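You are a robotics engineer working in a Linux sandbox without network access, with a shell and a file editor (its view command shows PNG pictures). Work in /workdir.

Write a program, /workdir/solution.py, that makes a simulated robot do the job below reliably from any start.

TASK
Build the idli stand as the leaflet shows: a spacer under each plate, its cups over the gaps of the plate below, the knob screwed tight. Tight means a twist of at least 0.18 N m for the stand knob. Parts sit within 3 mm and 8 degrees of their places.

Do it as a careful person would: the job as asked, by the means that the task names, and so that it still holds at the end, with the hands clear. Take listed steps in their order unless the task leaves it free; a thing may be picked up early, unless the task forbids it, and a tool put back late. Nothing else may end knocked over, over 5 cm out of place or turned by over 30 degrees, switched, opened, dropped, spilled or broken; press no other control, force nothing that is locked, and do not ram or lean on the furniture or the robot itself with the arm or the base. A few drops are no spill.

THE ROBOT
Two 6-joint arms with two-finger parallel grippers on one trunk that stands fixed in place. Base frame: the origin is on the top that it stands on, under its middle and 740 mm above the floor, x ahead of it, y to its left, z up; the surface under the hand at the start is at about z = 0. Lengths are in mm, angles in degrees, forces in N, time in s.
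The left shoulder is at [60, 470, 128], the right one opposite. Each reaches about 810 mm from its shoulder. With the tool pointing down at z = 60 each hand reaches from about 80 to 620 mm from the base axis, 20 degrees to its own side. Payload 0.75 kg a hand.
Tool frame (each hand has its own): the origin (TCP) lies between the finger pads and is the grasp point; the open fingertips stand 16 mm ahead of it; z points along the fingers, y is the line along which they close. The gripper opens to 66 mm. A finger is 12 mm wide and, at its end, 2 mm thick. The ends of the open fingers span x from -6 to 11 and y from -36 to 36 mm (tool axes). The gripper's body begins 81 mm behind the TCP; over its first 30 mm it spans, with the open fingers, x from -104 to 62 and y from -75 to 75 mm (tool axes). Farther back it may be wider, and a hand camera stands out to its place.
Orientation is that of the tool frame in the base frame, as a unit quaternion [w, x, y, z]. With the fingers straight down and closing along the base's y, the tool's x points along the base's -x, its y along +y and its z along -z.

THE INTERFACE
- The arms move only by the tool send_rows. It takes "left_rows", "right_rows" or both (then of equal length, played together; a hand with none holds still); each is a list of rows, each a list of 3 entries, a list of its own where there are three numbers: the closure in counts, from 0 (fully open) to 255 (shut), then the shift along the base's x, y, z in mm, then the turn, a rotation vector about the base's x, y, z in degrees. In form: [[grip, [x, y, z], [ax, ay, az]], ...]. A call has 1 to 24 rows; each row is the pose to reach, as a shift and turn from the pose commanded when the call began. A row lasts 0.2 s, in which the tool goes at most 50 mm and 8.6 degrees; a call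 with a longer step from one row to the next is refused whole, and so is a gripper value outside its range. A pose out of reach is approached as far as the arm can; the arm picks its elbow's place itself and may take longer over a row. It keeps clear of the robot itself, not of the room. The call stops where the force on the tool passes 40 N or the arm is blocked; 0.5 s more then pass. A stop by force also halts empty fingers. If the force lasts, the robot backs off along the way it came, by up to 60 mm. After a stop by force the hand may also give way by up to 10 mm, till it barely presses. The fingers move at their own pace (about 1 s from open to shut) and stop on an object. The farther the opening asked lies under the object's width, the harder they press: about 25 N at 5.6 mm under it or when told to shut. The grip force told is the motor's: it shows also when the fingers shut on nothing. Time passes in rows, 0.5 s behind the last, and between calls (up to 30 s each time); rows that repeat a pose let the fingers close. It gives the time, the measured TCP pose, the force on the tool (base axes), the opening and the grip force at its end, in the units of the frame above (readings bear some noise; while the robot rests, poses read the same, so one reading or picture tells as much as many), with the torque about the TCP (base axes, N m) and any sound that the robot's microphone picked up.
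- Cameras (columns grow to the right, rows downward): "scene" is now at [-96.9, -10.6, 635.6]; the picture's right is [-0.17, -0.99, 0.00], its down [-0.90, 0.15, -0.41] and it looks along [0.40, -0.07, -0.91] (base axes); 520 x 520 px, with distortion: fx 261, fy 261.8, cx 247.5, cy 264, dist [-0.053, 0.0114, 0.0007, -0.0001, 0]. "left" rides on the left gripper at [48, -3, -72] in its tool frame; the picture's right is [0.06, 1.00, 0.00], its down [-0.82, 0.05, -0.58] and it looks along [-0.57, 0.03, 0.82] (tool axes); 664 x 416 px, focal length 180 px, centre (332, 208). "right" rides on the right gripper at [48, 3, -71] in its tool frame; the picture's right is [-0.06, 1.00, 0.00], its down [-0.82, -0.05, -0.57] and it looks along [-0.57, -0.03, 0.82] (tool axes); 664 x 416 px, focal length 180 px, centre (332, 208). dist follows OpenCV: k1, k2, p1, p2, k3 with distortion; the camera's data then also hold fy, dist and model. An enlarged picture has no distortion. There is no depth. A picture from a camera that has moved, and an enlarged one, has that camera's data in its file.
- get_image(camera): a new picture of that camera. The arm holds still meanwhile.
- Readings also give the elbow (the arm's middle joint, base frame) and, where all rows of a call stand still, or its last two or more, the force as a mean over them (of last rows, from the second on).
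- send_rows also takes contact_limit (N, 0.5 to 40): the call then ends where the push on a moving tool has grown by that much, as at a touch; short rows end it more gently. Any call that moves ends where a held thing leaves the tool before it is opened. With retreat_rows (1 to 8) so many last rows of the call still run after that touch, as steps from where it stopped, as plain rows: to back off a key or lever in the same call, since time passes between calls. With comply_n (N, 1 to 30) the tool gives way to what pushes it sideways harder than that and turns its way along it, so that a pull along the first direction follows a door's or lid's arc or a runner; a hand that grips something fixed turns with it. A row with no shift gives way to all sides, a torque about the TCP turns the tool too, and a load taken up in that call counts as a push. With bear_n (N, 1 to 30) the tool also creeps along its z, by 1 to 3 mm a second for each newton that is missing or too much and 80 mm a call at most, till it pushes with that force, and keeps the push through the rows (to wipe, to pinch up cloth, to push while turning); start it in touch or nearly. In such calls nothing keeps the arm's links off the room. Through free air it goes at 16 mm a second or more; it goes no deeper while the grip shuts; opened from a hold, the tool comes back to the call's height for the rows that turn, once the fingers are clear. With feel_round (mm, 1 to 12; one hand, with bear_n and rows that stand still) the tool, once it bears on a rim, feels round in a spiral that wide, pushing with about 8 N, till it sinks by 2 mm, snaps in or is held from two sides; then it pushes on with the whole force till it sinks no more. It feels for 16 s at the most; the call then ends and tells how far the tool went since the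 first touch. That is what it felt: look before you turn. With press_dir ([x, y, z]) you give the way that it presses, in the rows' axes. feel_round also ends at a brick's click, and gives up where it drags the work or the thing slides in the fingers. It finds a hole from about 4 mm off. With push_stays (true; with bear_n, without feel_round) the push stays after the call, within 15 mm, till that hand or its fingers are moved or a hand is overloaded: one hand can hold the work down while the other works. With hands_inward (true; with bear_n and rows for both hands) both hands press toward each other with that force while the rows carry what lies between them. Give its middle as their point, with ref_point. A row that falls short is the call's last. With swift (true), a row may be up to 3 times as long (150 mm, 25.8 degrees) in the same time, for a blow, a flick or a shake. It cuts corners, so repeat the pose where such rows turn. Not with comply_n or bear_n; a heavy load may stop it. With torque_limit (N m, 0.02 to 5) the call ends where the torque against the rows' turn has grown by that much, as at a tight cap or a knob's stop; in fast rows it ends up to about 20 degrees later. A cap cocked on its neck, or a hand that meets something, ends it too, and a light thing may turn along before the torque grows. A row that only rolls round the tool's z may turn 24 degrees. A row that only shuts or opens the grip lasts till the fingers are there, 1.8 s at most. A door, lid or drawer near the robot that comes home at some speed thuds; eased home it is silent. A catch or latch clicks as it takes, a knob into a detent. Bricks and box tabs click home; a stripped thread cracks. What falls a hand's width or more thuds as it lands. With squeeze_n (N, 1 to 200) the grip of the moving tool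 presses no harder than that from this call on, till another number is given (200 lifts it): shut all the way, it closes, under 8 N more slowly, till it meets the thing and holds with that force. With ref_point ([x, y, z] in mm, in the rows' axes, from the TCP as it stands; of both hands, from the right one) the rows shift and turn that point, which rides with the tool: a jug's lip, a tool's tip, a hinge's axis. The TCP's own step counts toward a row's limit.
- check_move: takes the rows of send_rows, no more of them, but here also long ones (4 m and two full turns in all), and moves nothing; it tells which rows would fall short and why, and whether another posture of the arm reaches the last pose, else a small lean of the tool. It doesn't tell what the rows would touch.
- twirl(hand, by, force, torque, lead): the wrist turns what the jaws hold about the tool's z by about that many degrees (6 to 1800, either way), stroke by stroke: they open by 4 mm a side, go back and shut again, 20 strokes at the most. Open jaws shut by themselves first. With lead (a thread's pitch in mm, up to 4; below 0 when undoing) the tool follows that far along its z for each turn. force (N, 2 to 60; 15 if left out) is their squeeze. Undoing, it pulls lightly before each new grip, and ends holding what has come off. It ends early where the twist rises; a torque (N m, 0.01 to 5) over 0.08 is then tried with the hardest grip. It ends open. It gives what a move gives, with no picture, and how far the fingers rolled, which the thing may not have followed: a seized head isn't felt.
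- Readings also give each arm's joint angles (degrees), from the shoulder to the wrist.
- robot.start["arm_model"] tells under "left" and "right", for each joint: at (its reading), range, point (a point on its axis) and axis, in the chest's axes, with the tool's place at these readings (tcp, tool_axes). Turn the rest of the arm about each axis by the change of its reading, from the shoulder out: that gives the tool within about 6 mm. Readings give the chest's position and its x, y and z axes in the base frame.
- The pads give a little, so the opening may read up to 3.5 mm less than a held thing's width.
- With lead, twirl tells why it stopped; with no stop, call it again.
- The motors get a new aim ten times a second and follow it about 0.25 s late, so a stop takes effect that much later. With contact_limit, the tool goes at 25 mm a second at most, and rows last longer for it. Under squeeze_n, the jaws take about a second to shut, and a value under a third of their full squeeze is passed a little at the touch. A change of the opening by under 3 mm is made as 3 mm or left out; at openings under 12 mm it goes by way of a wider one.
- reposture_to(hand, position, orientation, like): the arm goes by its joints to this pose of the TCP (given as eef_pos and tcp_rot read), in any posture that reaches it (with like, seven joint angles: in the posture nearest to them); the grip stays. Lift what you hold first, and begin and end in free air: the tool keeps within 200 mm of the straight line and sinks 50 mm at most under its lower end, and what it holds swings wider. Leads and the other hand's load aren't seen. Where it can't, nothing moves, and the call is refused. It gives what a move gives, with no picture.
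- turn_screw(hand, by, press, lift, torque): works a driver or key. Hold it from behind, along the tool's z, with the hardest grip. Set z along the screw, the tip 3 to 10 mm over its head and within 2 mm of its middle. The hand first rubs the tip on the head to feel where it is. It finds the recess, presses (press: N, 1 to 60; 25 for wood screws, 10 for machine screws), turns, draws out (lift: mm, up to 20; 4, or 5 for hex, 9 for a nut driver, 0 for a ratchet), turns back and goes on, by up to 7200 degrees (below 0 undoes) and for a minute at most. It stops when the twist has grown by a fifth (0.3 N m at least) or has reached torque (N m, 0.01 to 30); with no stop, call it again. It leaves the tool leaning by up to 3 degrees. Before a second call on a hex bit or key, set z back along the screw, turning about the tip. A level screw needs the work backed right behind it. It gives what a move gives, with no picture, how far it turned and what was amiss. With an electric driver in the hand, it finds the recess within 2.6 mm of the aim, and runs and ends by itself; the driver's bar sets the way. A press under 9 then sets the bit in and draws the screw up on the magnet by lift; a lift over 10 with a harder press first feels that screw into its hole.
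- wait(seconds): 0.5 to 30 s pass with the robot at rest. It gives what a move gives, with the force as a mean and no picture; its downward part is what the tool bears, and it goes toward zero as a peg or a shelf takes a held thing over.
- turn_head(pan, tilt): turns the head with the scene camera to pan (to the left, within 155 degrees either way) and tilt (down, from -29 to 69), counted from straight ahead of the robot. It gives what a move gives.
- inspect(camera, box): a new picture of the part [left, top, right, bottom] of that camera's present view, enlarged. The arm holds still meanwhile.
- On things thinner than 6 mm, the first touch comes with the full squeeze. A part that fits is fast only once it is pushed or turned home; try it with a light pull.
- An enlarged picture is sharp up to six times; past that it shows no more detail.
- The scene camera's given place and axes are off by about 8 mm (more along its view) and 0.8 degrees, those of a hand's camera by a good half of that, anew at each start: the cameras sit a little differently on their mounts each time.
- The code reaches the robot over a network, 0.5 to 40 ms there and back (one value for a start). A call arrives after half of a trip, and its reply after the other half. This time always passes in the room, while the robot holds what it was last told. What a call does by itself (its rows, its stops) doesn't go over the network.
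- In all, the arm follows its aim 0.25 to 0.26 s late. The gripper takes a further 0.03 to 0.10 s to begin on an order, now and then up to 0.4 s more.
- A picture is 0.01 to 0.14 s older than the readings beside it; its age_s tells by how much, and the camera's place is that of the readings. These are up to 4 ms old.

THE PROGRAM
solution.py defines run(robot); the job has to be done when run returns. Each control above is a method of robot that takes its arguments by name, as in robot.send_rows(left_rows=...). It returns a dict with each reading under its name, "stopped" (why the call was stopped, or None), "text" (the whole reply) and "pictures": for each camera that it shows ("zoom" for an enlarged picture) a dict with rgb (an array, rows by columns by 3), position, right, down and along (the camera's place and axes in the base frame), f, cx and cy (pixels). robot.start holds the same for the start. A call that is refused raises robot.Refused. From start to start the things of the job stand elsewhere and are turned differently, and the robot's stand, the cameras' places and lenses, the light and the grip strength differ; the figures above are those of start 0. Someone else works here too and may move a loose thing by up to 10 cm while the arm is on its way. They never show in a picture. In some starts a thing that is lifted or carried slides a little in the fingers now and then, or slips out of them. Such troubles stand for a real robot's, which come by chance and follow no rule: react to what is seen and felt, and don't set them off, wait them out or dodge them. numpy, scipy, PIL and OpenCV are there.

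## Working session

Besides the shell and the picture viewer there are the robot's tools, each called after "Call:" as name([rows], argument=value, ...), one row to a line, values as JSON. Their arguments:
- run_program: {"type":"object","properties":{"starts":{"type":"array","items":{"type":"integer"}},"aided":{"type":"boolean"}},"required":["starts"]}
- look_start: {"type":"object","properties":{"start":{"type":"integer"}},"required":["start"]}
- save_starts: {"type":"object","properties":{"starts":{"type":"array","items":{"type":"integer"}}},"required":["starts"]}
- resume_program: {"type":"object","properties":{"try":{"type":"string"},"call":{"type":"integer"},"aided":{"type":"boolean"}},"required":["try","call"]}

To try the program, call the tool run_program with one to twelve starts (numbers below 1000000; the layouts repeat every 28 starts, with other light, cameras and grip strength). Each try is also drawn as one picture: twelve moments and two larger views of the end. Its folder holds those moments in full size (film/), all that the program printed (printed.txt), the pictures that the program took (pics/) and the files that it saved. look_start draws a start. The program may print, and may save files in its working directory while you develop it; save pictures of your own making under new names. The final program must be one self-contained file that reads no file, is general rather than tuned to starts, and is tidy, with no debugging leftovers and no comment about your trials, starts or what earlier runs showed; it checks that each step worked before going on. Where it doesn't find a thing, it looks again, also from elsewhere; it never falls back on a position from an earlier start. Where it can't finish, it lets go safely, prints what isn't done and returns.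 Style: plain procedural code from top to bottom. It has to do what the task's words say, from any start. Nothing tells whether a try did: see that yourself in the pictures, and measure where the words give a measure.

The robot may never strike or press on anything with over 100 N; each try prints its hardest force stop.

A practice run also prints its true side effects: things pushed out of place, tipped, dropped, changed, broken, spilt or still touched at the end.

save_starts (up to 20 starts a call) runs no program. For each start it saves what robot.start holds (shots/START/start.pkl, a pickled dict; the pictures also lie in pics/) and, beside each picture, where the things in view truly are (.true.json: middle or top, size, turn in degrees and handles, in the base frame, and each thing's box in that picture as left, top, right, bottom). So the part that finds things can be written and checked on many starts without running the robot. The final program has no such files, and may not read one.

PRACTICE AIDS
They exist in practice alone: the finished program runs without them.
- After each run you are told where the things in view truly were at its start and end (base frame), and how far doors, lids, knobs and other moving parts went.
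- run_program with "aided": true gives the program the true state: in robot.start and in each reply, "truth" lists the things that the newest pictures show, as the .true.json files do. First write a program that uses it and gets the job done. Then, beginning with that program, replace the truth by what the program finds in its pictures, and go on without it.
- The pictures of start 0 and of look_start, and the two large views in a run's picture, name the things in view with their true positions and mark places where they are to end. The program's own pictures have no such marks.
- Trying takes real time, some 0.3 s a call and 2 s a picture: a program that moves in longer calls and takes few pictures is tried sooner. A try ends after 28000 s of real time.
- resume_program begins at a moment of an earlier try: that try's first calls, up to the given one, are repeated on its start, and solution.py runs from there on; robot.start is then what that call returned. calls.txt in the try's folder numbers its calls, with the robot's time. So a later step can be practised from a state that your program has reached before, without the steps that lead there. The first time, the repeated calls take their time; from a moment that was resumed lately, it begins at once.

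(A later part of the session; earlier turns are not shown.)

```bash
cd /workdir && cat dev/p6*.py dev/p7*.py
```

```text
# ---------------------------------------------------------------- looking

def zoom(robot, camera, lens, pose, centre, radius):
    """An enlarged view of the ball round centre, for a camera at pose."""
    local = apply(inverse(pose), centre)
    flat = local[:2] / max(local[2], 1)
    square = min(flat @ flat, 3.0)
    k1, k2 = lens.get("dist", (0, 0))[:2]
    middle = np.array([lens["cx"], lens["cy"]]) + lens["f"] * flat * (1 + k1 * square + k2 * square ** 2)
    size = np.array(lens["rgb"].shape[1::-1])
    half = lens["f"] * radius / max(local[2], 1) * np.sqrt(1 + flat ** 2)
    span = size * np.clip((2 * half / size).max(), 1 / 6, 1)
    corner = np.clip(middle - span / 2, 0, size - span)
    reply = robot.inspect(camera=camera, box=[int(round(v)) for v in (*corner, *(corner + span))])
    view = make_view(reply["pictures"]["zoom"])
    view["pose"] = pose
    return view


def scene_view(job, centre, radius):
    return zoom(job["robot"], "scene", job["lens"], job["eye"], centre, radius)


def hand_view(arm, centre, radius):
    return zoom(arm["robot"], arm["hand"], arm["lens"], tool_pose(arm) @ arm["mount"], centre, radius)


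def sight(finder, view, guess, **search):
    """Fit a thing in a view; the fit's "place" is its pose in the room."""
    fit = finder(view, inverse(view["pose"]) @ guess, **search)
    keep(finder, view, guess, search, fit)  #dbg
    if fit:
        fit["place"] = view["pose"] @ fit["pose"]
    return fit


def tilt_of(pose):
    return angle_between(pose[:3, 2], UP)


def levelled(pose):
    return upright(pose[:3, 3], yaw_of(pose))


def find_mount(arm):
    """Tell the hand camera's place on the tool from the open fingertips."""
    for radius in (42, 60, 100):
        view = hand_view(arm, apply(tool_pose(arm), [3, 0, 10]), radius)
        fit = find_fingers(view, inverse(arm["mount"]))
        if fit:
            arm["mount"] = arm["first mount"] = inverse(fit["pose"])
            return
    raise Trouble(f"the {arm['hand']} camera doesn't show the fingers")


def calibrate(arm, plate_seen, plate):
    """Add a sighting of a plate that stands at a known pose, and fit the arm's errors anew."""
    arm["sightings"].append((arm["joints"], plate_seen, plate))

    def adopt(errors):
        arm["offsets"], arm["shift"] = errors[:6], errors[6:9]
        arm["mount"] = frame(turn(errors[9:])) @ arm["first mount"]

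    def misfit(errors):
        adopt(errors)
        misses = [difference(pose_at(arm, joints) @ arm["mount"] @ seen, known) / np.repeat([1.0, 0.3], 3)
                  for joints, seen, known in arm["sightings"]]
        return np.r_[np.ravel(misses), errors / [2, 2, 2, 4, 4, 5, 10, 10, 3, 0.5, 0.5, 0.5]]

    arm["errors"] = least_squares(misfit, arm.get("errors", np.zeros(12)), loss="soft_l1", f_scale=2).x
    adopt(arm["errors"])
    print("  calib", arm["hand"], arm["errors"].round(1), (misfit(arm["errors"])[:-12].reshape(-1, 6) * np.repeat([1.0, 0.3], 3))[-1].round(2))  #dbg


def plate_from_scene(job, guess, **search):
    spread = search.get("spread", 12)
    return sight(find_plate, scene_view(job, guess[:3, 3], PLATE_RADIUS + 4 + spread), guess, **search)


def plate_from_hand(arm, guess, **search):
    spread = search.get("spread", 12)
    return sight(find_plate, hand_view(arm, guess[:3, 3], PLATE_RADIUS + spread), guess, **search)


def resting_from_hand(arm, kind, guess):
    view = hand_view(arm, guess[:3, 3] + RIMS[kind][-1][1] / 2 * UP, 40 if kind == "spacer" else 50)
    return sight(find_resting, view, guess, kind=kind, spread=20)


def scene_map(job):
    return table_map([scene_view(job, [x, y, 0], 195) for x in (130, 470) for y in (-340, 0, 340)])


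def shadow_of(eye, place, radius):
    """The map's cells that a level disc hides from a camera at eye."""
    stretch = (eye[2] - PLATE_REST) / max(eye[2] - place[2], 20)
    return np.linalg.norm(MAP_POINTS - (eye + stretch * (place - eye)), axis=-1) < radius * stretch


def top_plate(job):
    """Pose of the plate that lies uppermost on the stand."""
    return job["stand"] @ upright(job["plates"] * STOREY * UP, 45 * job["plates"])


def rod_tip(job):
    return job["stand"][:3, 3] + ROD_TOP * UP


def four_plates(job):
    """The poses of the base's plate and the loose ones, or None where not all of them show."""
    places = []
    for place in rims_on_map(scene_map(job)):
        fit = plate_from_scene(job, upright(place), spread=24, yaw_spread=44)
        if fit and fit["holes"] >= 7 and all(distance(fit["place"][:3, 3], p[:3, 3]) > 100 for p in places):
            places.append(fit["place"])
        if len(places) == 4:
            return places
    return None


def set_scene_camera(job):
    """Level the scene camera by the plates, and tell the base from the loose ones by its height."""
    for pan, tilt in ((0, 63), (0, 55), (8, 68), (-8, 60)):
        job["robot"].turn_head(pan=pan, tilt=tilt)
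        job["lens"] = job["robot"].get_image(camera="scene")["pictures"]["scene"]
        job["eye"] = make_view(job["lens"])["told"]
        places = four_plates(job)
        if places:
            break
    else:
        raise Trouble("the base and the three plates weren't found")
    eye, normal = job["eye"][:3, 3], unit(sum(place[:3, 2] for place in places))
    level = frame(align(normal, UP), eye) @ frame(position=-eye)
    places = sorted((level @ place for place in places), key=lambda place: place[2, 3])
    lift = (PLATE_REST - np.mean([place[2, 3] for place in places[:3]])) * UP
    job["eye"] = shifted(level @ job["eye"], lift)
    job["stand"] = levelled(shifted(places[3], lift))
    print("level", [(shifted(p, lift)[:3, 3].round(1).tolist(), round(tilt_of(p), 2)) for p in places])  #dbg


def stand_guesses(job, plates):
    """Where the top of the stand may be with so many plates on it: as last seen, else wherever a rim shows."""
    top = upright(job["stand"][:3, 3] + plates * STOREY * UP, yaw_of(job["stand"]) + 45 * plates)
    yield top
    chart = table_map([scene_view(job, top[:3, 3], 230)], top[2, 3])
    for place in [place for place in rims_on_map(chart) if distance(place, top[:3, 3]) < 150][:2]:
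        yield upright([place[0], place[1], top[2, 3]])


def find_stand(job, *counts):
    """Measure the stand anew; counts are the numbers of plates that may be on it, the likeliest first."""
    for guesses in zip(*(stand_guesses(job, count) for count in counts)):
        for guess in guesses:
            fit = plate_from_scene(job, guess, yaw_spread=44, depth=0.03)
            if not fit:
                continue
            top = fit["place"]
            storeys = (top[2, 3] - BASE_REST) / STOREY
            print("  stand", top[:3, 3].round(1), round(yaw_of(top) % 90, 1), round(tilt_of(top), 2), fit["holes"], round(fit["score"], 2))  #dbg
            if round(storeys) in counts and abs(storeys - round(storeys)) < 0.13 and tilt_of(top) < 3:
                job["plates"] = round(storeys)
                yaw = yaw_of(top) - 45 * job["plates"]
                job["stand"] = upright(top[:3, 3] - job["plates"] * STOREY * UP, yaw)
                return
    raise Trouble("the stand wasn't found upright")


def spacer_shows(job):
    """Whether the rod comes out of a spacer rather than out of the top plate's bare hub."""
    seat = shifted(top_plate(job), HUB_TOP * UP)
    view = scene_view(job, seat[:3, 3], 30)
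    hub, spacer = (bore_contrast(view, inverse(view["pose"]) @ shifted(seat, rise * UP))
                   for rise in (0, SPACER_HEIGHT))
    keep(find_spacer, view, seat, {}, None)  #dbg
    print("  spacer shows", round(hub, 2), round(spacer, 2))  #dbg
    return spacer > hub


def knob_gap(job):
    """How far the knob stands over its seat, or None where it isn't on the rod."""
    seat = shifted(job["stand"], KNOB_SEAT * UP)
    view = scene_view(job, apply(seat, 20 * UP), 40)
    pose = inverse(view["pose"]) @ seat
    gaps, sides = np.mgrid[-6:14:0.5, -2:3].reshape(2, -1, 1)
    shifts = gaps * pose[:3, 2] + sides * unit(np.cross(pose[:3, 3], pose[:3, 2]))
    contrasts = outline_contrast(view, pose, knob_edges(pose), shifts)
    keep(find_knob, view, seat, {"gap": 1}, None)  #dbg
    print("  knob gap", gaps[contrasts.argmax(), 0], contrasts.max().round(2))  #dbg
    return gaps[contrasts.argmax(), 0] if contrasts.max() > 0.25 else None


def knob_is_down(job):
    gap = knob_gap(job)
    return gap is not None and gap < 2


def missing(job, kind):
    """How many loose things of a kind are yet to be found."""
    wanted = {"plate": 3 - job["plates"], "spacer": 3 - job["spacers"], "knob": int(job["knob"] == "loose")}
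    return wanted[kind] - sum(thing["kind"] == kind for thing in job["things"])


def is_new(job, kind, place):
    """Whether a thing of this kind is still wanted and none is known at this place."""
    apart = 100 if kind == "plate" else 22
    return missing(job, kind) > 0 and all(
        distance(place, thing["pose"][:3, 3]) > apart for thing in job["things"] if thing["kind"] == kind)


def spot_things(job, chart, eye, confirm):
    """Note the loose things on a map that was taken from eye; gives the cells that are hidden.

    confirm(kind, guess) looks closer and gives the thing's pose, or None where it isn't one.
    """
    top = top_plate(job)[:3, 3]
    hidden = (MAP_POINTS[..., 0] > 680) | (abs(MAP_POINTS[..., 1]) > 560)
    for height in np.arange(10, ROD_TOP + BASE_REST + 10, 5):
        hidden |= shadow_of(eye, [top[0], top[1], height], PLATE_RADIUS + 5 if height < top[2] + 6 else 12)

    def note(kind, place):
        pose = confirm(kind, upright(place)) if is_new(job, kind, place) else None
        if pose is not None and is_new(job, kind, pose[:3, 3]):
            job["things"].append({"kind": kind, "pose": pose, "tilt": 0})

    for place in rims_on_map(chart):
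        if distance(place, top) > 120:
            note("plate", place)
    for thing in job["things"]:
        if thing["kind"] == "plate":
            hidden |= shadow_of(eye, thing["pose"][:3, 3], PLATE_RADIUS + 5)
    for kind, place in specks_on_map(chart, hidden):
        height = SPACER_HEIGHT if kind == "spacer" else 0.65 * KNOB_HEIGHT
        note(kind, eye + (place - eye) * (eye[2] - height) / (eye[2] - place[2]) - height * UP)
    return hidden


def survey(job):
    """Find the loose things and the leaflet with the scene camera."""
    def confirm(kind, guess):
        if kind == "plate":
            fit = plate_from_scene(job, guess, yaw_spread=44, depth=0.03)
            return fit and fit["place"]
        return guess if all(distance(guess[:3, 3], place) > 12 for place in job["empty places"]) else None

    chart, eye = scene_map(job), job["eye"][:3, 3]
    earlier, job["things"] = job["things"], []
    hidden = spot_things(job, chart, eye, confirm)
    for thing in earlier:
        place = thing["pose"][:3, 3]
        if thing["kind"] != "plate" and on_map(hidden, place) and is_new(job, thing["kind"], place):
            job["things"].append(thing)
    foot = leaflet_on_map(chart)
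    if foot is not None and "leaflet" not in job:
        job["leaflet"] = eye + (foot - eye) * eye[2] / (eye[2] - PLATE_REST)
    print("survey", [(t["kind"][0], t["pose"][:2, 3].round().tolist()) for t in job["things"]], job.get("leaflet", np.zeros((2, 3)))[:, :2].round().tolist())  #dbg

# ---------------------------------------------------------------- choosing how to reach

def both_sides(points):
    return np.array([[x, side * y, z] for x, y, z in points for side in (-1, 1)], float)


FINGER_POINTS = both_sides([(-5, 37, 16), (11, 37, 16), (-12, 48, -25), (20, 48, -25)])
BODY_POINTS = both_sides([(-18, 58, -55), (25, 58, -55), (66, 22, -58), (-104, 30, -81), (-70, 30, -81),
                          (62, 35, -81), (-35, 75, -81), (35, 75, -81), (0, 75, -81), (-104, 30, -135),
                          (75, 35, -135), (-35, 75, -115), (35, 75, -115), (-50, 40, -200), (50, 40, -200)])
HAND_POINTS = np.vstack([FINGER_POINTS, BODY_POINTS])
SIZES = {"plate": (PLATE_RADIUS, PLATE_REST + HUB_TOP), "spacer": (SPACER_RADIUS, SPACER_HEIGHT),
         "knob": (KNOB_RADIUS, KNOB_HEIGHT)}
LEANS = (0, 8, -8, 15, -15, 22, -22, 30, -30)
FULL_LEAN = 37              # with more, the gripper's body comes too near the table


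def obstacles(job, but=None, stand=True):
    """What stands on the table, as upright cylinders: x, y, radius, top."""
    columns = [(0, 0, 58, 60), (-15, 0, 50, 700)] + [(*arm["shoulder"][:2], 125, 90) for arm in job["arms"]]
    columns += [(*thing["pose"][:2, 3], *SIZES[thing["kind"]]) for thing in job["things"] if thing is not but]
    if stand:
        x, y, top = top_plate(job)[:3, 3]
        columns += [(x, y, PLATE_RADIUS, top + 3), (x, y, HUB_RADIUS, rod_tip(job)[2])]
    return np.array(columns, float)


def clearance(job, points, columns):
    """The least gap between the points and the columns or the leaflet."""
    beside = np.linalg.norm(points[:, None, :2] - columns[:, :2], axis=2) - columns[:, 2]
    gap = np.maximum(beside, points[:, 2:] - columns[:, 3]).min()
    if "leaflet" in job:
        left, right = job["leaflet"]
        along = unit(left - right)
        behind = (points - right) @ np.cross(along, UP)
        aside = abs((points - (left + right) / 2) @ along) - distance(left, right) / 2
        slope = np.radians(LEAFLET_LEAN)
        before = points[:, 2] * np.sin(slope) - behind * np.cos(slope)
        gap = min(gap, np.maximum.reduce([before, aside, points[:, 2] - LEAFLET_HEIGHT]).min())
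    return gap


def strain(arm, pose, leeway=0.0):
    """How awkward a pose is for the arm; infinite where it can't be reached."""
    waist, shoulder, elbow, _, wrist, _ = joints_for(arm, pose)
    inward = -arm["side"] * waist
    swivel = abs(wrap(yaw_of(pose @ frame(about_y(180))) - waist))
    beyond = max(inward - WAIST_LIMIT, -60 - inward, shoulder - 79, elbow - 160, (14 - elbow) / 8,
                 15 - wrist, (wrist - 123) / 2, (swivel - 86) / 20)
    if beyond > leeway:
        return np.inf
    return np.sum(np.maximum([(inward - 71) / 4, (40 - elbow) / 20, (wrist - 116) / 7, swivel / 80], 0) ** 2)


def cost_of(job, arm, pose, columns, rise):
    """How awkward it is to come down to a pose from rise mm above it."""
    cost = max(strain(arm, pose), strain(arm, shifted(pose, rise * UP)))
    if np.isfinite(cost):
        gap = min(clearance(job, apply(pose, HAND_POINTS), columns), apply(pose, BODY_POINTS)[:, 2].min())
        cost += (max(30 - gap, 0) / 10) ** 2 if gap > 5 else np.inf
    return cost


def grip_point(kind, lean):
    """The tool's pose in the frame of an upright part that it grips with this lean."""
    pose = tool_at([0, 0, 0], 0, lean)
    between = np.array([0 if kind == "knob" else (TIP_NEAR + TIP_FAR) / 2, 0, TIP_AHEAD - 6])
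    tips = apply(pose, np.array([[TIP_NEAR, 0, TIP_AHEAD], [TIP_FAR, 0, TIP_AHEAD]]) - between)
    lowest = {"plate": 2.0, "spacer": 3.0, "knob": KNOB_NECK - 1, "base": ROD_TOP - 22}[kind]
    return shifted(pose, (lowest - tips[:, 2].min()) * UP - pose[:3, :3] @ between)


def gripping(kind, place, course, lean):
    return upright(place, course) @ grip_point(kind, lean)


def courses(arm, place):
    """The ways in which the hand may face at a place."""
    return bearing(arm, place) + np.arange(-90, 91, 10)


def easiest_grip(job, thing, columns, stops):
    """The easiest grip on a thing that is to pass these stops (place, turn), or None."""
    plans = [{"arm": arm, "lean": lean, "course": course, "thing": thing}
             for arm in job["arms"] for lean in LEANS for course in courses(arm, stops[0][0])]
    for plan in plans:
        poses = [gripping(thing["kind"], place, plan["course"] + angle, plan["lean"]) for place, angle in stops]
        costs = [cost_of(job, plan["arm"], pose, columns, 60) for pose in poses]
        plan["cost"] = (plan["lean"] / 18) ** 2 + sum(costs)
    best = min(plans, key=lambda plan: plan["cost"])
    return best if np.isfinite(best["cost"]) else None


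def plan_transfer(job, thing, goal, goal_yaw=None, onto_rod=True):
    """The easiest way to take a thing to goal: its cost, arm, lean and both courses."""
    kind, place = thing["kind"], thing["pose"][:3, 3]
    at_pick, at_goal = obstacles(job, thing), obstacles(job, thing, stand=not onto_rod)
    best = {"cost": np.inf}
    for arm in job["arms"]:
        for lean in LEANS:
            def cost(where, course, columns):
                pose = gripping(kind, where, course, lean)
                return cost_of(job, arm, pose, columns, max(CARRY_HEIGHT - where[2], 0))

            ends = [(cost(goal, course, at_goal), course) for course in courses(arm, goal)]
            if min(ends)[0] + (lean / 18) ** 2 >= best["cost"]:
                continue
            for course in courses(arm, place):
                pick = cost(place, course, at_pick) + (lean / 18) ** 2
                if pick >= best["cost"]:
                    continue
                if goal_yaw is not None:
                    turned = wrap(course + goal_yaw - yaw_of(thing["pose"]) - bearing(arm, goal), 90)
                    ends = [(cost(goal, end, at_goal), end) for end in bearing(arm, goal) + turned + [-90, 0, 90]]
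                if pick + min(ends)[0] < best["cost"]:
                    best = {"cost": pick + min(ends)[0], "arm": arm, "lean": lean, "course": course,
                            "end course": min(ends)[1], "thing": thing, "goal": goal}
    return best if np.isfinite(best["cost"]) else None


def plan_feed(job, thing):
    """The easiest way to take a thing to the rod; a plate's cups are to come over the gaps below."""
    yaw = yaw_of(top_plate(job)) + 45 if thing["kind"] == "plate" else None
    return plan_transfer(job, thing, rod_tip(job), yaw)


def room_at(job, place, radius, columns):
    """The gap round a thing of this radius that is put on the table at place."""
    return clearance(job, np.array([[place[0], place[1], 0.0]]), columns) - radius


def free_spots(job, thing):
    """Places on the table with room for a thing."""
    kind, columns = thing["kind"], obstacles(job, thing)
    height, margin = (PLATE_REST, 15) if kind == "plate" else (0, 50)
    spots = [np.array([x, y, height], float) for x in range(190, 520, 40) for y in range(-320, 321, 40)]
    return [spot for spot in spots if room_at(job, spot, SIZES[kind][0], columns) > margin]


def plan_relay(job, thing):
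    """A way to take a thing to a free spot from which it can be taken to the rod, or None."""
    kind = thing["kind"]

    def awkward(spot):
        return sum(min(9, *(strain(arm, gripping(kind, spot, bearing(arm, spot), lean)) + lean / 30
                            for lean in (0, 15, 30))) for arm in job["arms"])

    for spot in sorted(free_spots(job, thing), key=awkward)[:25]:
        plan = plan_transfer(job, thing, spot, onto_rod=False)
        if plan:
            yaw = yaw_of(thing["pose"]) + plan["end course"] - plan["course"]
            others = [other for other in job["things"] if other is not thing]
            if plan_feed(dict(job, things=others), {"kind": kind, "pose": upright(spot, yaw)}):
                return plan
    return None


def pinching(kind, place, course, lean, tilt, along):
    """The tool's pose that grips a tilted spacer or knob so far along its axis."""
    point = apply(upright(place, course) @ resting(kind, tilt), along * UP)
    return tool_at(point, course, lean) @ frame(position=[-(TIP_NEAR + TIP_FAR) / 2, 0, 4.5 - TIP_AHEAD])


def plan_righting(job, thing):
    """A way to stand a fallen part up: gripped with a lean to one side, put down with a lean to the other.

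    Where the hand can't lean so far, the part is first laid as it is where the hand can.
    """
    kind, place, columns = thing["kind"], thing["pose"][:3, 3], obstacles(job, thing)
    headlong = thing["tilt"] == 180
    along = SPACER_HEIGHT / 2 if kind == "spacer" else KNOB_NECK / 2 if headlong else (KNOB_NECK + KNOB_RIM) / 2

    def cost(arm, where, course, lean, tilt):
        return cost_of(job, arm, pinching(kind, where, course, lean, tilt, along), columns, CARRY_HEIGHT)

    picks = []
    for arm in job["arms"]:
        for course in yaw_of(thing["pose"]) + np.arange(0, 360, 10 if headlong else 180):
            ahead = 1 if abs(wrap(course - yaw_of(thing["pose"]))) < 90 else -1
            for side in (1, -1) if headlong or kind == "spacer" else (ahead,):
                for lean in (*LEANS, -side * FULL_LEAN):
                    spare = FULL_LEAN + side * lean
                    price = cost(arm, place, course, lean, side * thing["tilt"])
                    price += spare / 7 if spare < 8 else 30 + (lean / 18) ** 2
                    picks.append((price, arm, course, lean, side, spare < 8))
    for price, arm, course, lean, side, rights in sorted(picks, key=lambda pick: pick[0])[:6]:
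        tilt = side * thing["tilt"]
        end_lean = side * FULL_LEAN if rights else lean
        stances = [(end_lean, tilt + lean - end_lean)] + ([] if rights else [(-side * FULL_LEAN, tilt)])
        ends = [(sum(cost(arm, spot, end, *stance) for stance in stances) + distance(spot, place) / 200, spot, end)
                for spot in free_spots(job, thing) for end in courses(arm, spot)[::2]]
        end_price, spot, end = min(ends, key=lambda end: end[0], default=(np.inf, None, None))
        if np.isfinite(price + end_price):
            return {"cost": price + end_price, "arm": arm, "thing": thing, "course": course, "lean": lean,
                    "tilt": tilt, "along": along, "spot": upright(spot, end), "end tilt": stances[0][1]}
    return None


def screwing_pose(arm, stand, course=None):
    """The tool upright over the stand's rod, with the knob's head between the fingers."""
    place = stand + (KNOB_SEAT + KNOB_NECK + 1 + TIP_AHEAD) * UP
    return tool_at(place, bearing(arm, place) if course is None else course)


def screwing_strain(arm, stand):
    return strain(arm, screwing_pose(arm, stand))


def plan_shift(job, blocked=()):
    """A short way to bring the base where a hand can turn the knob and can fetch one of the blocked things."""
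    rod = {"kind": "base", "pose": shifted(job["stand"], (10 if job["plates"] == 3 else 0) * UP)}
    place, columns = job["stand"][:3, 3], obstacles(job, stand=False)
    for length in (10, 20, 30, 45, 60, 80, 100, 130, 160):
        options = []
        for shift in (length * heading(angle) for angle in range(0, 360, 20)):
            gap = room_at(job, place + shift, PLATE_RADIUS, columns)
            awkward = min(screwing_strain(arm, place + shift) for arm in job["arms"])
            apart = max((distance(place + shift, thing["pose"][:3, 3]) for thing in blocked), default=0)
            if gap > 6 and awkward < 0.6:
                options.append((awkward + 5 / gap - apart / 30, shift))
        for _, shift in sorted(options, key=lambda option: option[0])[:3]:
            after = dict(job, stand=shifted(job["stand"], shift))
            feeds = [plan_feed(after, thing) for thing in blocked]
            if not blocked or any(feed and feed["cost"] < 8 for feed in feeds):
                plan = easiest_grip(job, rod, columns, [(rod["pose"][:3, 3] + step, 0) for step in (0, shift)])
                if plan:
                    return dict(plan, shift=shift)
    return None
```

```bash
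cd /workdir && cat dev/p8*.py dev/p9*.py
```

```text
# ---------------------------------------------------------------- handling the parts

FINDERS = {"spacer": find_spacer, "knob": find_knob}
GRIP_WIDTHS = {"plate": 2 * HUB_RADIUS, "spacer": 2 * SPACER_RADIUS, "knob": 2 * KNOB_RADIUS,
               "knob's neck": 2 * KNOB_NECK_RADIUS, "base": 2 * ROD_RADIUS}
UNDERSIDES = {"plate": HUB_BOTTOM, "spacer": 0.0, "knob": 0.0}
FIRST_LOOK = 75.0           # height over the grasp
FED = 5.3                   # a part that sinks so far below the rod's tip is on the rod


def viewpoint(job, arm, place, away, lean, swivel):
    """A pose that points the tool at place, as near as may be to this lean and swivel."""
    columns = obstacles(job)
    options = []
    for its_lean in LEANS:
        for course in courses(arm, place):
            pose = tool_at(place, course, its_lean) @ frame(position=-away * UP)
            cost = cost_of(job, arm, pose, columns, 0)
            wish = ((its_lean - lean) / 15) ** 2 + ((course - bearing(arm, place) - swivel) / 40) ** 2
            options.append((3 * cost + wish, pose))
    cost, pose = min(options, key=lambda option: option[0])
    return pose if np.isfinite(cost) else None


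def learn_arm(job, arm):
    """Look at plates from several poses to learn where the hand truly goes."""
    find_mount(arm)
    plates = sorted((thing["pose"] for thing in job["things"] if thing["kind"] == "plate"),
                    key=lambda pose: distance(pose[:3, 3], arm["shoulder"]))
    own = [pose for pose in plates if pose[1, 3] * arm["side"] > 0] or plates[:1]
    tour = [(own[0], 230, 0, 0), (job["stand"], 230, 15, 0), (own[-1], 130, 22, 45), (own[0], 120, -15, -45),
            (job["stand"], 240, 25, -30), (own[0], 200, 10, 30)]
    for plate, away, lean, swivel in tour:
        pose = viewpoint(job, arm, plate[:3, 3], away, lean, swivel)
        if pose is None or len(arm["sightings"]) >= 4:
            continue
        travel(arm, pose, 235)
        if arm["sightings"]:
            fit = plate_from_hand(arm, plate, spread=24, lean=3)
        else:
            fit = plate_from_hand(arm, plate, spread=50, lean=6, yaw_spread=16, depth=0.12)
        if not fit or fit["holes"] < 6:
            continue
        now = plate_from_scene(job, plate, spread=6, yaw_spread=4, depth=0)
        if now and distance(now["place"][:3, 3], plate[:3, 3]) < 3:
            calibrate(arm, fit["pose"], levelled(plate))
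    if len(arm["sightings"]) < 2:
        raise Trouble(f"the {arm['hand']} camera didn't find the plates")
    park(arm)


def look_elsewhere(job):
    """Look for missing things with the hands' cameras: behind the stand, then all over the table."""
    def confirm(kind, guess):
        fit = resting_from_hand(arm, kind, guess) if kind in TILTS else plate_from_hand(arm, guess, yaw_spread=44)
        return fit and fit["place"]

    stand = job["stand"][:3, 3] * [1, 1, 0]
    behind = stand + 140 * unit((stand - job["eye"][:3, 3]) * [1, 1, 0])
    for arm in sorted(job["arms"], key=lambda arm: distance(arm["shoulder"], behind)):
        own_side = [np.array([x, y * arm["side"], 0]) for x, y in ((430, 300), (260, 130), (110, 220))]
        for place in [behind] + own_side:
            wanted = any(missing(job, kind) > 0 for kind in SIZES)
            pose = viewpoint(job, arm, place, 250, 0, 0) if wanted else None
            if pose is not None:
                travel(arm, pose, 235)
                view = hand_view(arm, place, 200)
                keep(find_knob, view, np.eye(4), {}, None)  #dbg
                spot_things(job, table_map([view]), view["pose"][:3, 3], confirm)
                print("elsewhere", arm["hand"], place.round(), [(t["kind"][0], t["pose"][:2, 3].round().tolist()) for t in job["things"]])  #dbg
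        park(arm)


def part_from_hand(arm, kind, guess, spread, drops=(0,), **plate_search):
    """The pose of a part near guess, or lower by one of the drops, as the hand's camera shows it; or None."""
    if kind in FINDERS:
        view = hand_view(arm, apply(guess, SIZES[kind][1] / 2 * UP), 1.5 * SIZES[kind][0] + spread)
        finder, search = FINDERS[kind], {"spread": spread}
    else:
        view = hand_view(arm, guess[:3, 3], PLATE_RADIUS + spread)
        finder, search = find_plate, dict(plate_search, spread=spread)
    best, pose = 0, None
    for drop in drops:
        fit = sight(finder, view, shifted(guess, -drop * UP), **search)
        if fit and fit["score"] > 1.08 * best:
            best, pose = fit["score"], fit["place"]
    if pose is not None and kind in FINDERS:
        return frame(align(guess[:3, 2], pose[:3, 2]) @ guess[:3, :3], pose[:3, 3])
    return pose


def holds(arm):
    """Whether the fingers' opening fits the part that they are to hold."""
    load = arm["load"]
    return bool(load) and -6 < arm["width"] - GRIP_WIDTHS[load["kind"]] < 3


def load_pose(arm):
    return tool_pose(arm) @ arm["load"]["held"]


def look_at_load(arm):
    """Measure how the held part sits between the fingers; gives by how much that has changed."""
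    load = arm["load"]
    if not holds(arm):
        raise Trouble(f"the {load['kind']} has left the fingers")
    for spread, yaw_spread, lean in ((5, 12, 0), (14, 32, 6), (14, 32, 12)):
        pose = part_from_hand(arm, load["kind"], load_pose(arm), spread, drops=(0, 5, 10),
                              yaw_spread=yaw_spread, lean=lean)
        if pose is not None:
            change = difference(pose, load_pose(arm))
            load["held"] = inverse(tool_pose(arm)) @ pose
            print("  held", load["kind"], arm["width"], change.round(2))  #dbg
            return change
    raise Trouble(f"the {load['kind']} doesn't show between the fingers")


def examine(job, arm, thing, tool):
    """Look from a pose of the tool how a spacer or the knob rests; gives whether that is as was thought."""
    kind, before, tilt = thing["kind"], thing["pose"], thing["tilt"]
    arm["grip"] = OPEN
    travel(arm, tool)
    fit = resting_from_hand(arm, kind, before)
    if not fit:
        job["empty places"].append(before[:3, 3])
        raise Trouble(f"the {kind} isn't where it was seen")
    thing.update(pose=fit["place"], tilt=fit["tilt"])
    turned = wrap(yaw_of(fit["place"]) - yaw_of(before), 180 if kind == "spacer" else 360)
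    print("  examined", kind, fit["tilt"], (fit["place"][:3, 3] - before[:3, 3]).round(1), round(turned))  #dbg
    return fit["tilt"] == tilt and abs(turned) < 13


def pick_up(arm, grasp, kind, home, lift=25):
    """Come down to the grasp, shut the fingers on the part that rests at home, and lift it."""
    move(arm, shifted(grasp, 7 * UP), speed=60)
    settle(arm, grasp, 1.0 if kind == "knob" else 1.6, 1.0)
    arm["load"] = {"kind": kind, "home": home, "held": inverse(tool_pose(arm)) @ home}
    set_grip(arm, SHUT)
    if not holds(arm):
        raise Trouble(f"the fingers missed the {kind}")
    move(arm, shifted(tool_pose(arm), lift * UP), speed=60)


def take(job, plan, lift=25):
    """Pick up the plan's thing, after two looks at it on the way down."""
    arm, thing, kind = plan["arm"], plan["thing"], plan["thing"]["kind"]
    place = thing["pose"][:3, 3] * ([1, 1, 0] if kind in FINDERS else 1)
    stack = inverse(thing["pose"]) @ top_plate(job) if kind == "base" else np.eye(4)
    arm["grip"] = OPEN
    for rise, spread in ((FIRST_LOOK, 16), (24, 7)):
        travel(arm, shifted(gripping(kind, place, plan["course"], plan["lean"]), rise * UP))
        pose = part_from_hand(arm, kind, upright(place, yaw_of(thing["pose"])) @ stack, spread)
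        if pose is None:
            raise Trouble(f"the {kind} isn't where it was seen")
        thing["pose"] = pose = pose @ inverse(stack)
        print("  saw", kind, (pose[:3, 3] - place).round(2), round(tilt_of(pose), 2))  #dbg
        eye = (tool_pose(arm) @ arm["mount"])[:3, 3]
        height = np.clip(pose[2, 3], -3, 3) / 2 if kind in FINDERS else pose[2, 3]
        place = eye + (pose[:3, 3] - eye) * (eye[2] - height) / (eye[2] - pose[2, 3])
    grasp = gripping(kind, place, plan["course"], plan["lean"])
    pick_up(arm, grasp, kind, upright(place, yaw_of(thing["pose"])), lift)


def let_go(arm):
    """Open the fingers and rise straight up."""
    set_grip(arm, grip_for(arm["width"] + 24))
    arm["load"] = None
    pose = tool_pose(arm)
    move(arm, shifted(pose, 20 * UP), at_height(pose, max(pose[2, 3] + 25, 205)), speed=120)


def set_down(arm, place):
    """Put the held part on the table at a pose."""
    target = place @ inverse(arm["load"]["held"])
    travel(arm, shifted(target, 12 * UP))
    move(arm, shifted(target, -1.5 * UP), speed=25, touching=True)
    let_go(arm)


def end_yaw(plan):
    """The held part's yaw when the tool has the plan's last course."""
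    load = plan["arm"]["load"]
    return yaw_of(gripping(load["kind"], [0, 0, 0], plan["end course"], plan["lean"]) @ load["held"])


def tip_for(job, arm):
    """The rod's tip, measured in the same frame as the held part."""
    if arm["load"]["kind"] == "plate":
        fit = plate_from_scene(job, load_pose(arm), spread=8, yaw_spread=4, depth=0.03)
        if not fit:
            return rod_tip(job)
        print("  scene-arm", difference(fit["place"], load_pose(arm)).round(2), fit["holes"], round(fit["score"], 2))  #dbg
        return rod_tip(job) + load_pose(arm)[:3, 3] - fit["place"][:3, 3]
    fit = plate_from_hand(arm, top_plate(job), spread=10, yaw_spread=8, depth=0.03)
    if not fit:
        raise Trouble("the stand isn't where it was seen")
    print("  rod", (apply(fit["place"], (ROD_TOP - job["plates"] * STOREY) * UP) - rod_tip(job)).round(2), round(tilt_of(fit["place"]), 2), fit["holes"], round(fit["score"], 2))  #dbg
    return apply(fit["place"], (ROD_TOP - job["plates"] * STOREY) * UP)


def tool_over(arm, tip, yaw, gap):
    """The tool's pose that has the held part's underside gap mm over the rod's tip."""
    load = arm["load"]
    return upright(tip + (gap - UNDERSIDES[load["kind"]]) * UP, yaw) @ inverse(load["held"])


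def feed_onto_rod(job, arm, yaw):
    """Bring the held part's bore over the rod and feed it on; gives the place of the rod's tip."""
    hover = tool_over(arm, rod_tip(job), yaw, 20)
    travel(arm, hover, max(205, hover[2, 3]))
    for attempt in range(7):
        look_at_load(arm)
        tip = tip_for(job, arm) + (1.5 * heading(137 * attempt) if attempt > 1 else 0)
        if not np.isfinite(strain(arm, tool_over(arm, tip, yaw, 11), 1.0)):
            break
        move(arm, tool_over(arm, tip, yaw, 11), speed=40)
        settle(arm, tool_over(arm, tip, yaw, 5), 1.0, 2.5)
        for depth in (9, 15):
            move(arm, tool_over(arm, tip, yaw, -depth), speed=20, touching=True)
            sunk = miss(arm, tool_over(arm, tip, yaw, 0))[2]
            print("  fed", depth, miss(arm, tool_over(arm, tip, yaw, 0)).round(2))  #dbg
            if not 1.5 < sunk < FED + 1:
                break
        if sunk > FED:
            change = np.zeros(6) if arm["load"]["kind"] == "knob" else look_at_load(arm)
            if sunk - change[2] > FED - 1 and np.hypot(*change[3:5]) < 5:
                return tip
        move(arm, shifted(tool_pose(arm), 22 * UP), speed=40, touching=True)
    raise Trouble(f"the {arm['load']['kind']} doesn't go onto the rod")


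def slide_home(job, arm, tip, yaw):
    """Lower the held part along the rod, as far as the gripper's body lets it, and let go."""
    load = arm["load"]
    seat = job["plates"] * STOREY + HUB_TOP + (SPACER_HEIGHT if load["kind"] == "plate" else 0)
    room = 72 + np.linalg.norm(load["held"][:3, 3]) - UNDERSIDES[load["kind"]]
    end = tool_over(arm, tip, yaw, -min(ROD_TOP - seat - 1.5, room))
    move(arm, end, speed=45, touching=True)
    print("  down", miss(arm, end).round(2))  #dbg
    let_go(arm)


# ---------------------------------------------------------------- screwing the knob

STROKE = 155.0              # the wrist rolls from so far back to so far ahead
DOWN_FORCES = (15, 20, 10, 24)      # too little lets the stand turn on the table, too much lets the fingers slip
TIGHT, TIGHT_ENOUGH = 0.27, 0.22    # N m beyond what the wrist and the running thread take


def grip_knob(job, arm):
    """Centre the open fingers on the rod and shut them on the knob."""
    fit = plate_from_hand(arm, top_plate(job), spread=12, yaw_spread=16, depth=0.03)
    if not fit:
        raise Trouble("the stand isn't where it was seen")
    place = apply(fit["place"], (ROD_TOP - 3 * STOREY) * UP) - ROD_TOP * UP
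    print("  axis", (place - job["stand"][:3, 3]).round(1), wrap(yaw_of(fit["place"]) - yaw_of(top_plate(job)), 90).round(1), fit["holes"], "tcp", (tool_pose(arm)[:3, 3] - place).round(1))  #dbg
    job["stand"] = upright(place, yaw_of(fit["place"]) - 3 * 45)
    target = screwing_pose(arm, place, yaw_of(tool_pose(arm) @ frame(about_y(180))))
    if tool_pose(arm)[2, 3] > target[2, 3] + 10:
        move(arm, at_height(target, tool_pose(arm)[2, 3]), shifted(target, 6 * UP), speed=60)
    settle(arm, target, 0.8, 2.0)
    set_grip(arm, SHUT)
    if abs(arm["width"] - GRIP_WIDTHS["knob"]) > 4:
        raise Trouble("the fingers missed the knob")


def spin_knob(arm, idle_twists):
    """One brisk stroke, which notes the twist of the running thread; True where the knob got snug."""
    while arm["joints"][5] < STROKE - 2:
        stopped = roll(arm, min(STROKE - arm["joints"][5], 170), 9, torque_limit=0.1)
        print("  roll", arm["joints"][5].round(), arm["twist"], arm["push"], stopped and stopped[:70])  #dbg
        if stopped or arm["twist"] > np.median(idle_twists) + 0.08:
            return True
        idle_twists.append(arm["twist"])
    return False


def tighten_knob(arm, idle):
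    """Turn in small steps till the knob is tight or the twist stops growing; gives the twist reached."""
    twists, levels = [0.0, 0.0], [0.0]
    while levels[-1] < TIGHT and (len(levels) < 8 or max(levels[-4:]) > max(levels[:-4]) + 0.015):
        roll(arm, 3, 3)
        twists.append(arm["twist"] - idle)
        levels.append(np.mean(twists[-3:]))
        print("  step", arm["joints"][5].round(), arm["twist"], arm["push"], round(idle, 2))  #dbg
    print("  twist", round(max(levels), 3), len(levels) - 1)  #dbg
    return max(levels)


def screw_knob(job):
    """Run the knob down in strokes and tighten it, bearing down so that the stand doesn't turn along."""
    arm = min(job["arms"], key=lambda arm: strain(arm, screwing_pose(arm, job["stand"][:3, 3]), 1.5))
    over = shifted(screwing_pose(arm, job["stand"][:3, 3]), 35 * UP)
    if not np.isfinite(strain(arm, over, 1.5)):
        raise Trouble("neither hand reaches the knob from straight above")
    snug, idle_twists, twists = knob_is_down(job), [0.06], []
    arm["grip"] = OPEN
    travel(arm, over, over[2, 3])
    for _ in range(20):
        roll(arm, (-30 if snug else -STROKE) - arm["joints"][5], 22)
        grip_knob(job, arm)
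        press(arm, DOWN_FORCES[len(twists)])
        print("  press", arm["push"], arm["width"], arm["time"])  #dbg
        if snug:
            twist = tighten_knob(arm, np.median(idle_twists))
            snug = twist > 0.08
            if snug:
                twists.append(twist)
        else:
            snug = spin_knob(arm, idle_twists)
        press(arm, 3)
        set_grip(arm, grip_for(54))
        if max(twists, default=0) > TIGHT or len(twists) == len(DOWN_FORCES):
            break
    let_go(arm)
    park(arm)
    find_stand(job, 3)
    if max(twists, default=0) < TIGHT_ENOUGH or not knob_is_down(job):
        raise Trouble("the knob isn't tight on its seat")
    job["knob"] = "tight"


# ---------------------------------------------------------------- the job

ROUNDS = 12                 # fresh starts after trouble, at the most
STEPS = 20                  # in one round, at the most


def loose(job, kind):
    """The loose things of a kind, those next to the stand first."""
    return sorted((thing for thing in job["things"] if thing["kind"] == kind),
                  key=lambda thing: distance(thing["pose"][:3, 3], rod_tip(job)))


def forget(job, thing):
    job["things"] = [other for other in job["things"] if other is not thing]


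def shift_base(job, plan):
    """Lift the base by its rod and set it down where the hands have room to work."""
    arm, shift = plan["arm"], plan["shift"]
    print("shift", arm["hand"], plan["lean"], round(plan["course"]), shift.round(), round(plan["cost"], 1))  #dbg
    take(job, plan)
    set_down(arm, shifted(arm["load"]["home"], shift))
    job["stand"] = shifted(job["stand"], shift)
    park(arm)
    find_stand(job, job["plates"])


def relay(job, plan):
    """Move a part to where it can be taken to the rod."""
    arm, kind = plan["arm"], plan["thing"]["kind"]
    print("relay", kind, arm["hand"], plan["lean"], round(plan["course"]), round(plan["end course"]), plan["goal"], round(plan["cost"], 1))  #dbg
    forget(job, plan["thing"])
    take(job, plan)
    look_at_load(arm)
    pose = upright(plan["goal"], end_yaw(plan))
    set_down(arm, pose)
    job["things"].append({"kind": kind, "pose": pose, "tilt": 0})
    park(arm)


def right_part(job, plan):
    """Turn a fallen spacer or knob toward upright, or lay it where that can be done."""
    arm, thing, kind = plan["arm"], plan["thing"], plan["thing"]["kind"]
    print("right", kind, arm["hand"], plan["lean"], round(plan["course"]), plan["tilt"], plan["end tilt"], plan["spot"][:2, 3], round(yaw_of(plan["spot"])), round(plan["cost"], 1))  #dbg

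    def grasp():
        return pinching(kind, thing["pose"][:3, 3], plan["course"], plan["lean"], plan["tilt"], plan["along"])

    if all(examine(job, arm, thing, shifted(grasp(), rise * UP)) for rise in (FIRST_LOOK, 35)):
        home = upright(thing["pose"][:3, 3], plan["course"]) @ resting(kind, plan["tilt"])
        pick_up(arm, grasp(), "knob's neck" if thing["tilt"] == 180 else kind, home)
        set_down(arm, plan["spot"] @ resting(kind, plan["end tilt"]))
        thing.update(pose=plan["spot"], tilt=0)
    park(arm)


def stands_upright(job, plan):
    """Whether the plan's thing is a plate, or else a spacer or knob that is seen not to have fallen over."""
    arm, thing = plan["arm"], plan["thing"]
    if thing["kind"] == "plate":
        return True
    grasp = gripping(thing["kind"], thing["pose"][:3, 3], plan["course"], plan["lean"])
    return examine(job, arm, thing, shifted(grasp, FIRST_LOOK * UP))


def add_part(job, plan):
    """Put the next spacer or plate, or the knob, on the rod and see that it sits there."""
    arm, kind = plan["arm"], plan["thing"]["kind"]
    print(kind, arm["hand"], plan["lean"], round(plan["course"]), round(plan["end course"]), round(plan["cost"], 1), "t", arm["time"], "call", job["robot"].count)  #dbg
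    forget(job, plan["thing"])
    take(job, plan)
    if kind == "plate":
        look_at_load(arm)
        find_stand(job, job["plates"])
        yaw = end_yaw(plan) + wrap(yaw_of(top_plate(job)) + 45 - end_yaw(plan), 90)
    else:
        yaw = end_yaw(plan)
    slide_home(job, arm, feed_onto_rod(job, arm, yaw), yaw)
    park(arm)
    before = progress(job)
    check_stand(job, job["plates"] + (kind == "plate"))
    if progress(job) == before:
        raise Trouble(f"the {kind} doesn't show on the stand")


def straighten_plate(job):
    """Lift the top plate a little on the rod and turn it so that its cups lie over the gaps."""
    thing, askew = {"kind": "plate", "pose": top_plate(job)}, job["askew"]
    place, columns = thing["pose"][:3, 3], obstacles(job, stand=False)
    plan = easiest_grip(job, thing, columns, [(place, 0), (place, -askew)])
    if not plan:
        raise Trouble("neither hand can turn the top plate")
    print("straighten", round(askew, 1), plan["arm"]["hand"], plan["lean"], round(plan["course"]), round(plan["cost"], 1))  #dbg
    arm = plan["arm"]
    take(job, plan, 6)
    target = arm["load"]["home"] @ frame(about_z(-askew)) @ inverse(arm["load"]["held"])
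    move(arm, shifted(target, 6 * UP), target, speed=40, touching=True)
    let_go(arm)
    park(arm)
    check_stand(job, job["plates"])


def progress(job):
    return job["plates"], job["spacers"], job["knob"]


def check_stand(job, *counts):
    """See where the stand is and what is on it."""
    before, plates = job["stand"], job["plates"]
    find_stand(job, *counts)
    if distance(before[:3, 3], job["stand"][:3, 3]) < 8 and (job["plates"] > plates or job["askew"]):
        askew = wrap(job["askew"] + yaw_of(job["stand"]) - yaw_of(before), 90)
        job["askew"] = askew if abs(askew) > 4.5 else 0.0
        print("  askew", round(askew, 1))  #dbg
    if job["plates"] == 3:
        job["knob"] = "loose" if knob_gap(job) is None else "on"
    elif job["spacers"] == job["plates"] and spacer_shows(job):
        job["spacers"] += 1


def take_stock(job):
    """Find everything, at the start and after any trouble."""
    for arm in job["arms"]:
        park(arm)
    if "stand" in job:
        check_stand(job, *range(job["plates"], job["spacers"] + 1))
    else:
        set_scene_camera(job)
    survey(job)
    for arm in job["arms"]:
        if len(arm["sightings"]) < 2:
            learn_arm(job, arm)
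    look_elsewhere(job)


def next_step(job):
    """Do the leaflet's next step, or what it takes to make that step possible."""
    if job["askew"]:
        return straighten_plate(job)
    if job["knob"] == "on":
        return screw_knob(job)
    awkward = min(screwing_strain(arm, job["stand"][:3, 3]) for arm in job["arms"])
    plan = plan_shift(job) if awkward > (3 if job["plates"] else 1) else None
    if plan:
        return shift_base(job, plan)
    kind = "knob" if job["plates"] == 3 else "plate" if job["spacers"] > job["plates"] else "spacer"
    for planner, act in ((plan_feed, add_part), (plan_relay, relay)):
        for thing in loose(job, kind):
            plan = plan_righting(job, thing) if thing["tilt"] else planner(job, thing)
            if plan and thing["tilt"]:
                return right_part(job, plan)
            if plan:
                return act(job, plan) if stands_upright(job, plan) else park(plan["arm"])
    plan = plan_shift(job, loose(job, kind)) if loose(job, kind) else None
    if not plan:
        raise Trouble(f"no {kind} was found within reach")
    return shift_base(job, plan)


def free_hands(job):
    """Put back what a hand holds, and open the fingers."""
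    for arm in job["arms"]:
        try:
            if holds(arm):
                set_down(arm, arm["load"]["home"])
            elif arm["grip"] == SHUT:
                let_go(arm)
        except (Trouble, job["robot"].Refused) as trouble:
            print(f"While letting go: {trouble}")


def run(robot):
    robot = Counted(robot)  #dbg
    job = {"robot": robot, "arms": [make_arm(robot, hand) for hand in ("left", "right")],
           "plates": 0, "spacers": 0, "knob": "loose", "things": [], "empty places": [], "askew": 0.0}
    job = HOOK(job)  #dbg
    for _ in range(ROUNDS):
        try:
            take_stock(job)
            for _ in range(STEPS):
                checkpoint(job, f"c{robot.count}")  #dbg
                next_step(job)
                if job["knob"] == "tight":
                    print("The stand is built and its knob is tight.")
                    return
        except (Trouble, robot.Refused, ValueError) as trouble:
            print(f"Trouble: {trouble}")
            if isinstance(trouble, ValueError): import traceback; print("Trouble", traceback.format_exc())  #dbg
            free_hands(job)
            checkpoint(job, f"t{robot.count}")  #dbg
    print(f"Not done: {job['spacers']} of 3 spacers and {job['plates']} of 3 plates are on, "
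          f"and the knob is {'not tight' if job['knob'] == 'on' else 'not on'}.")
```

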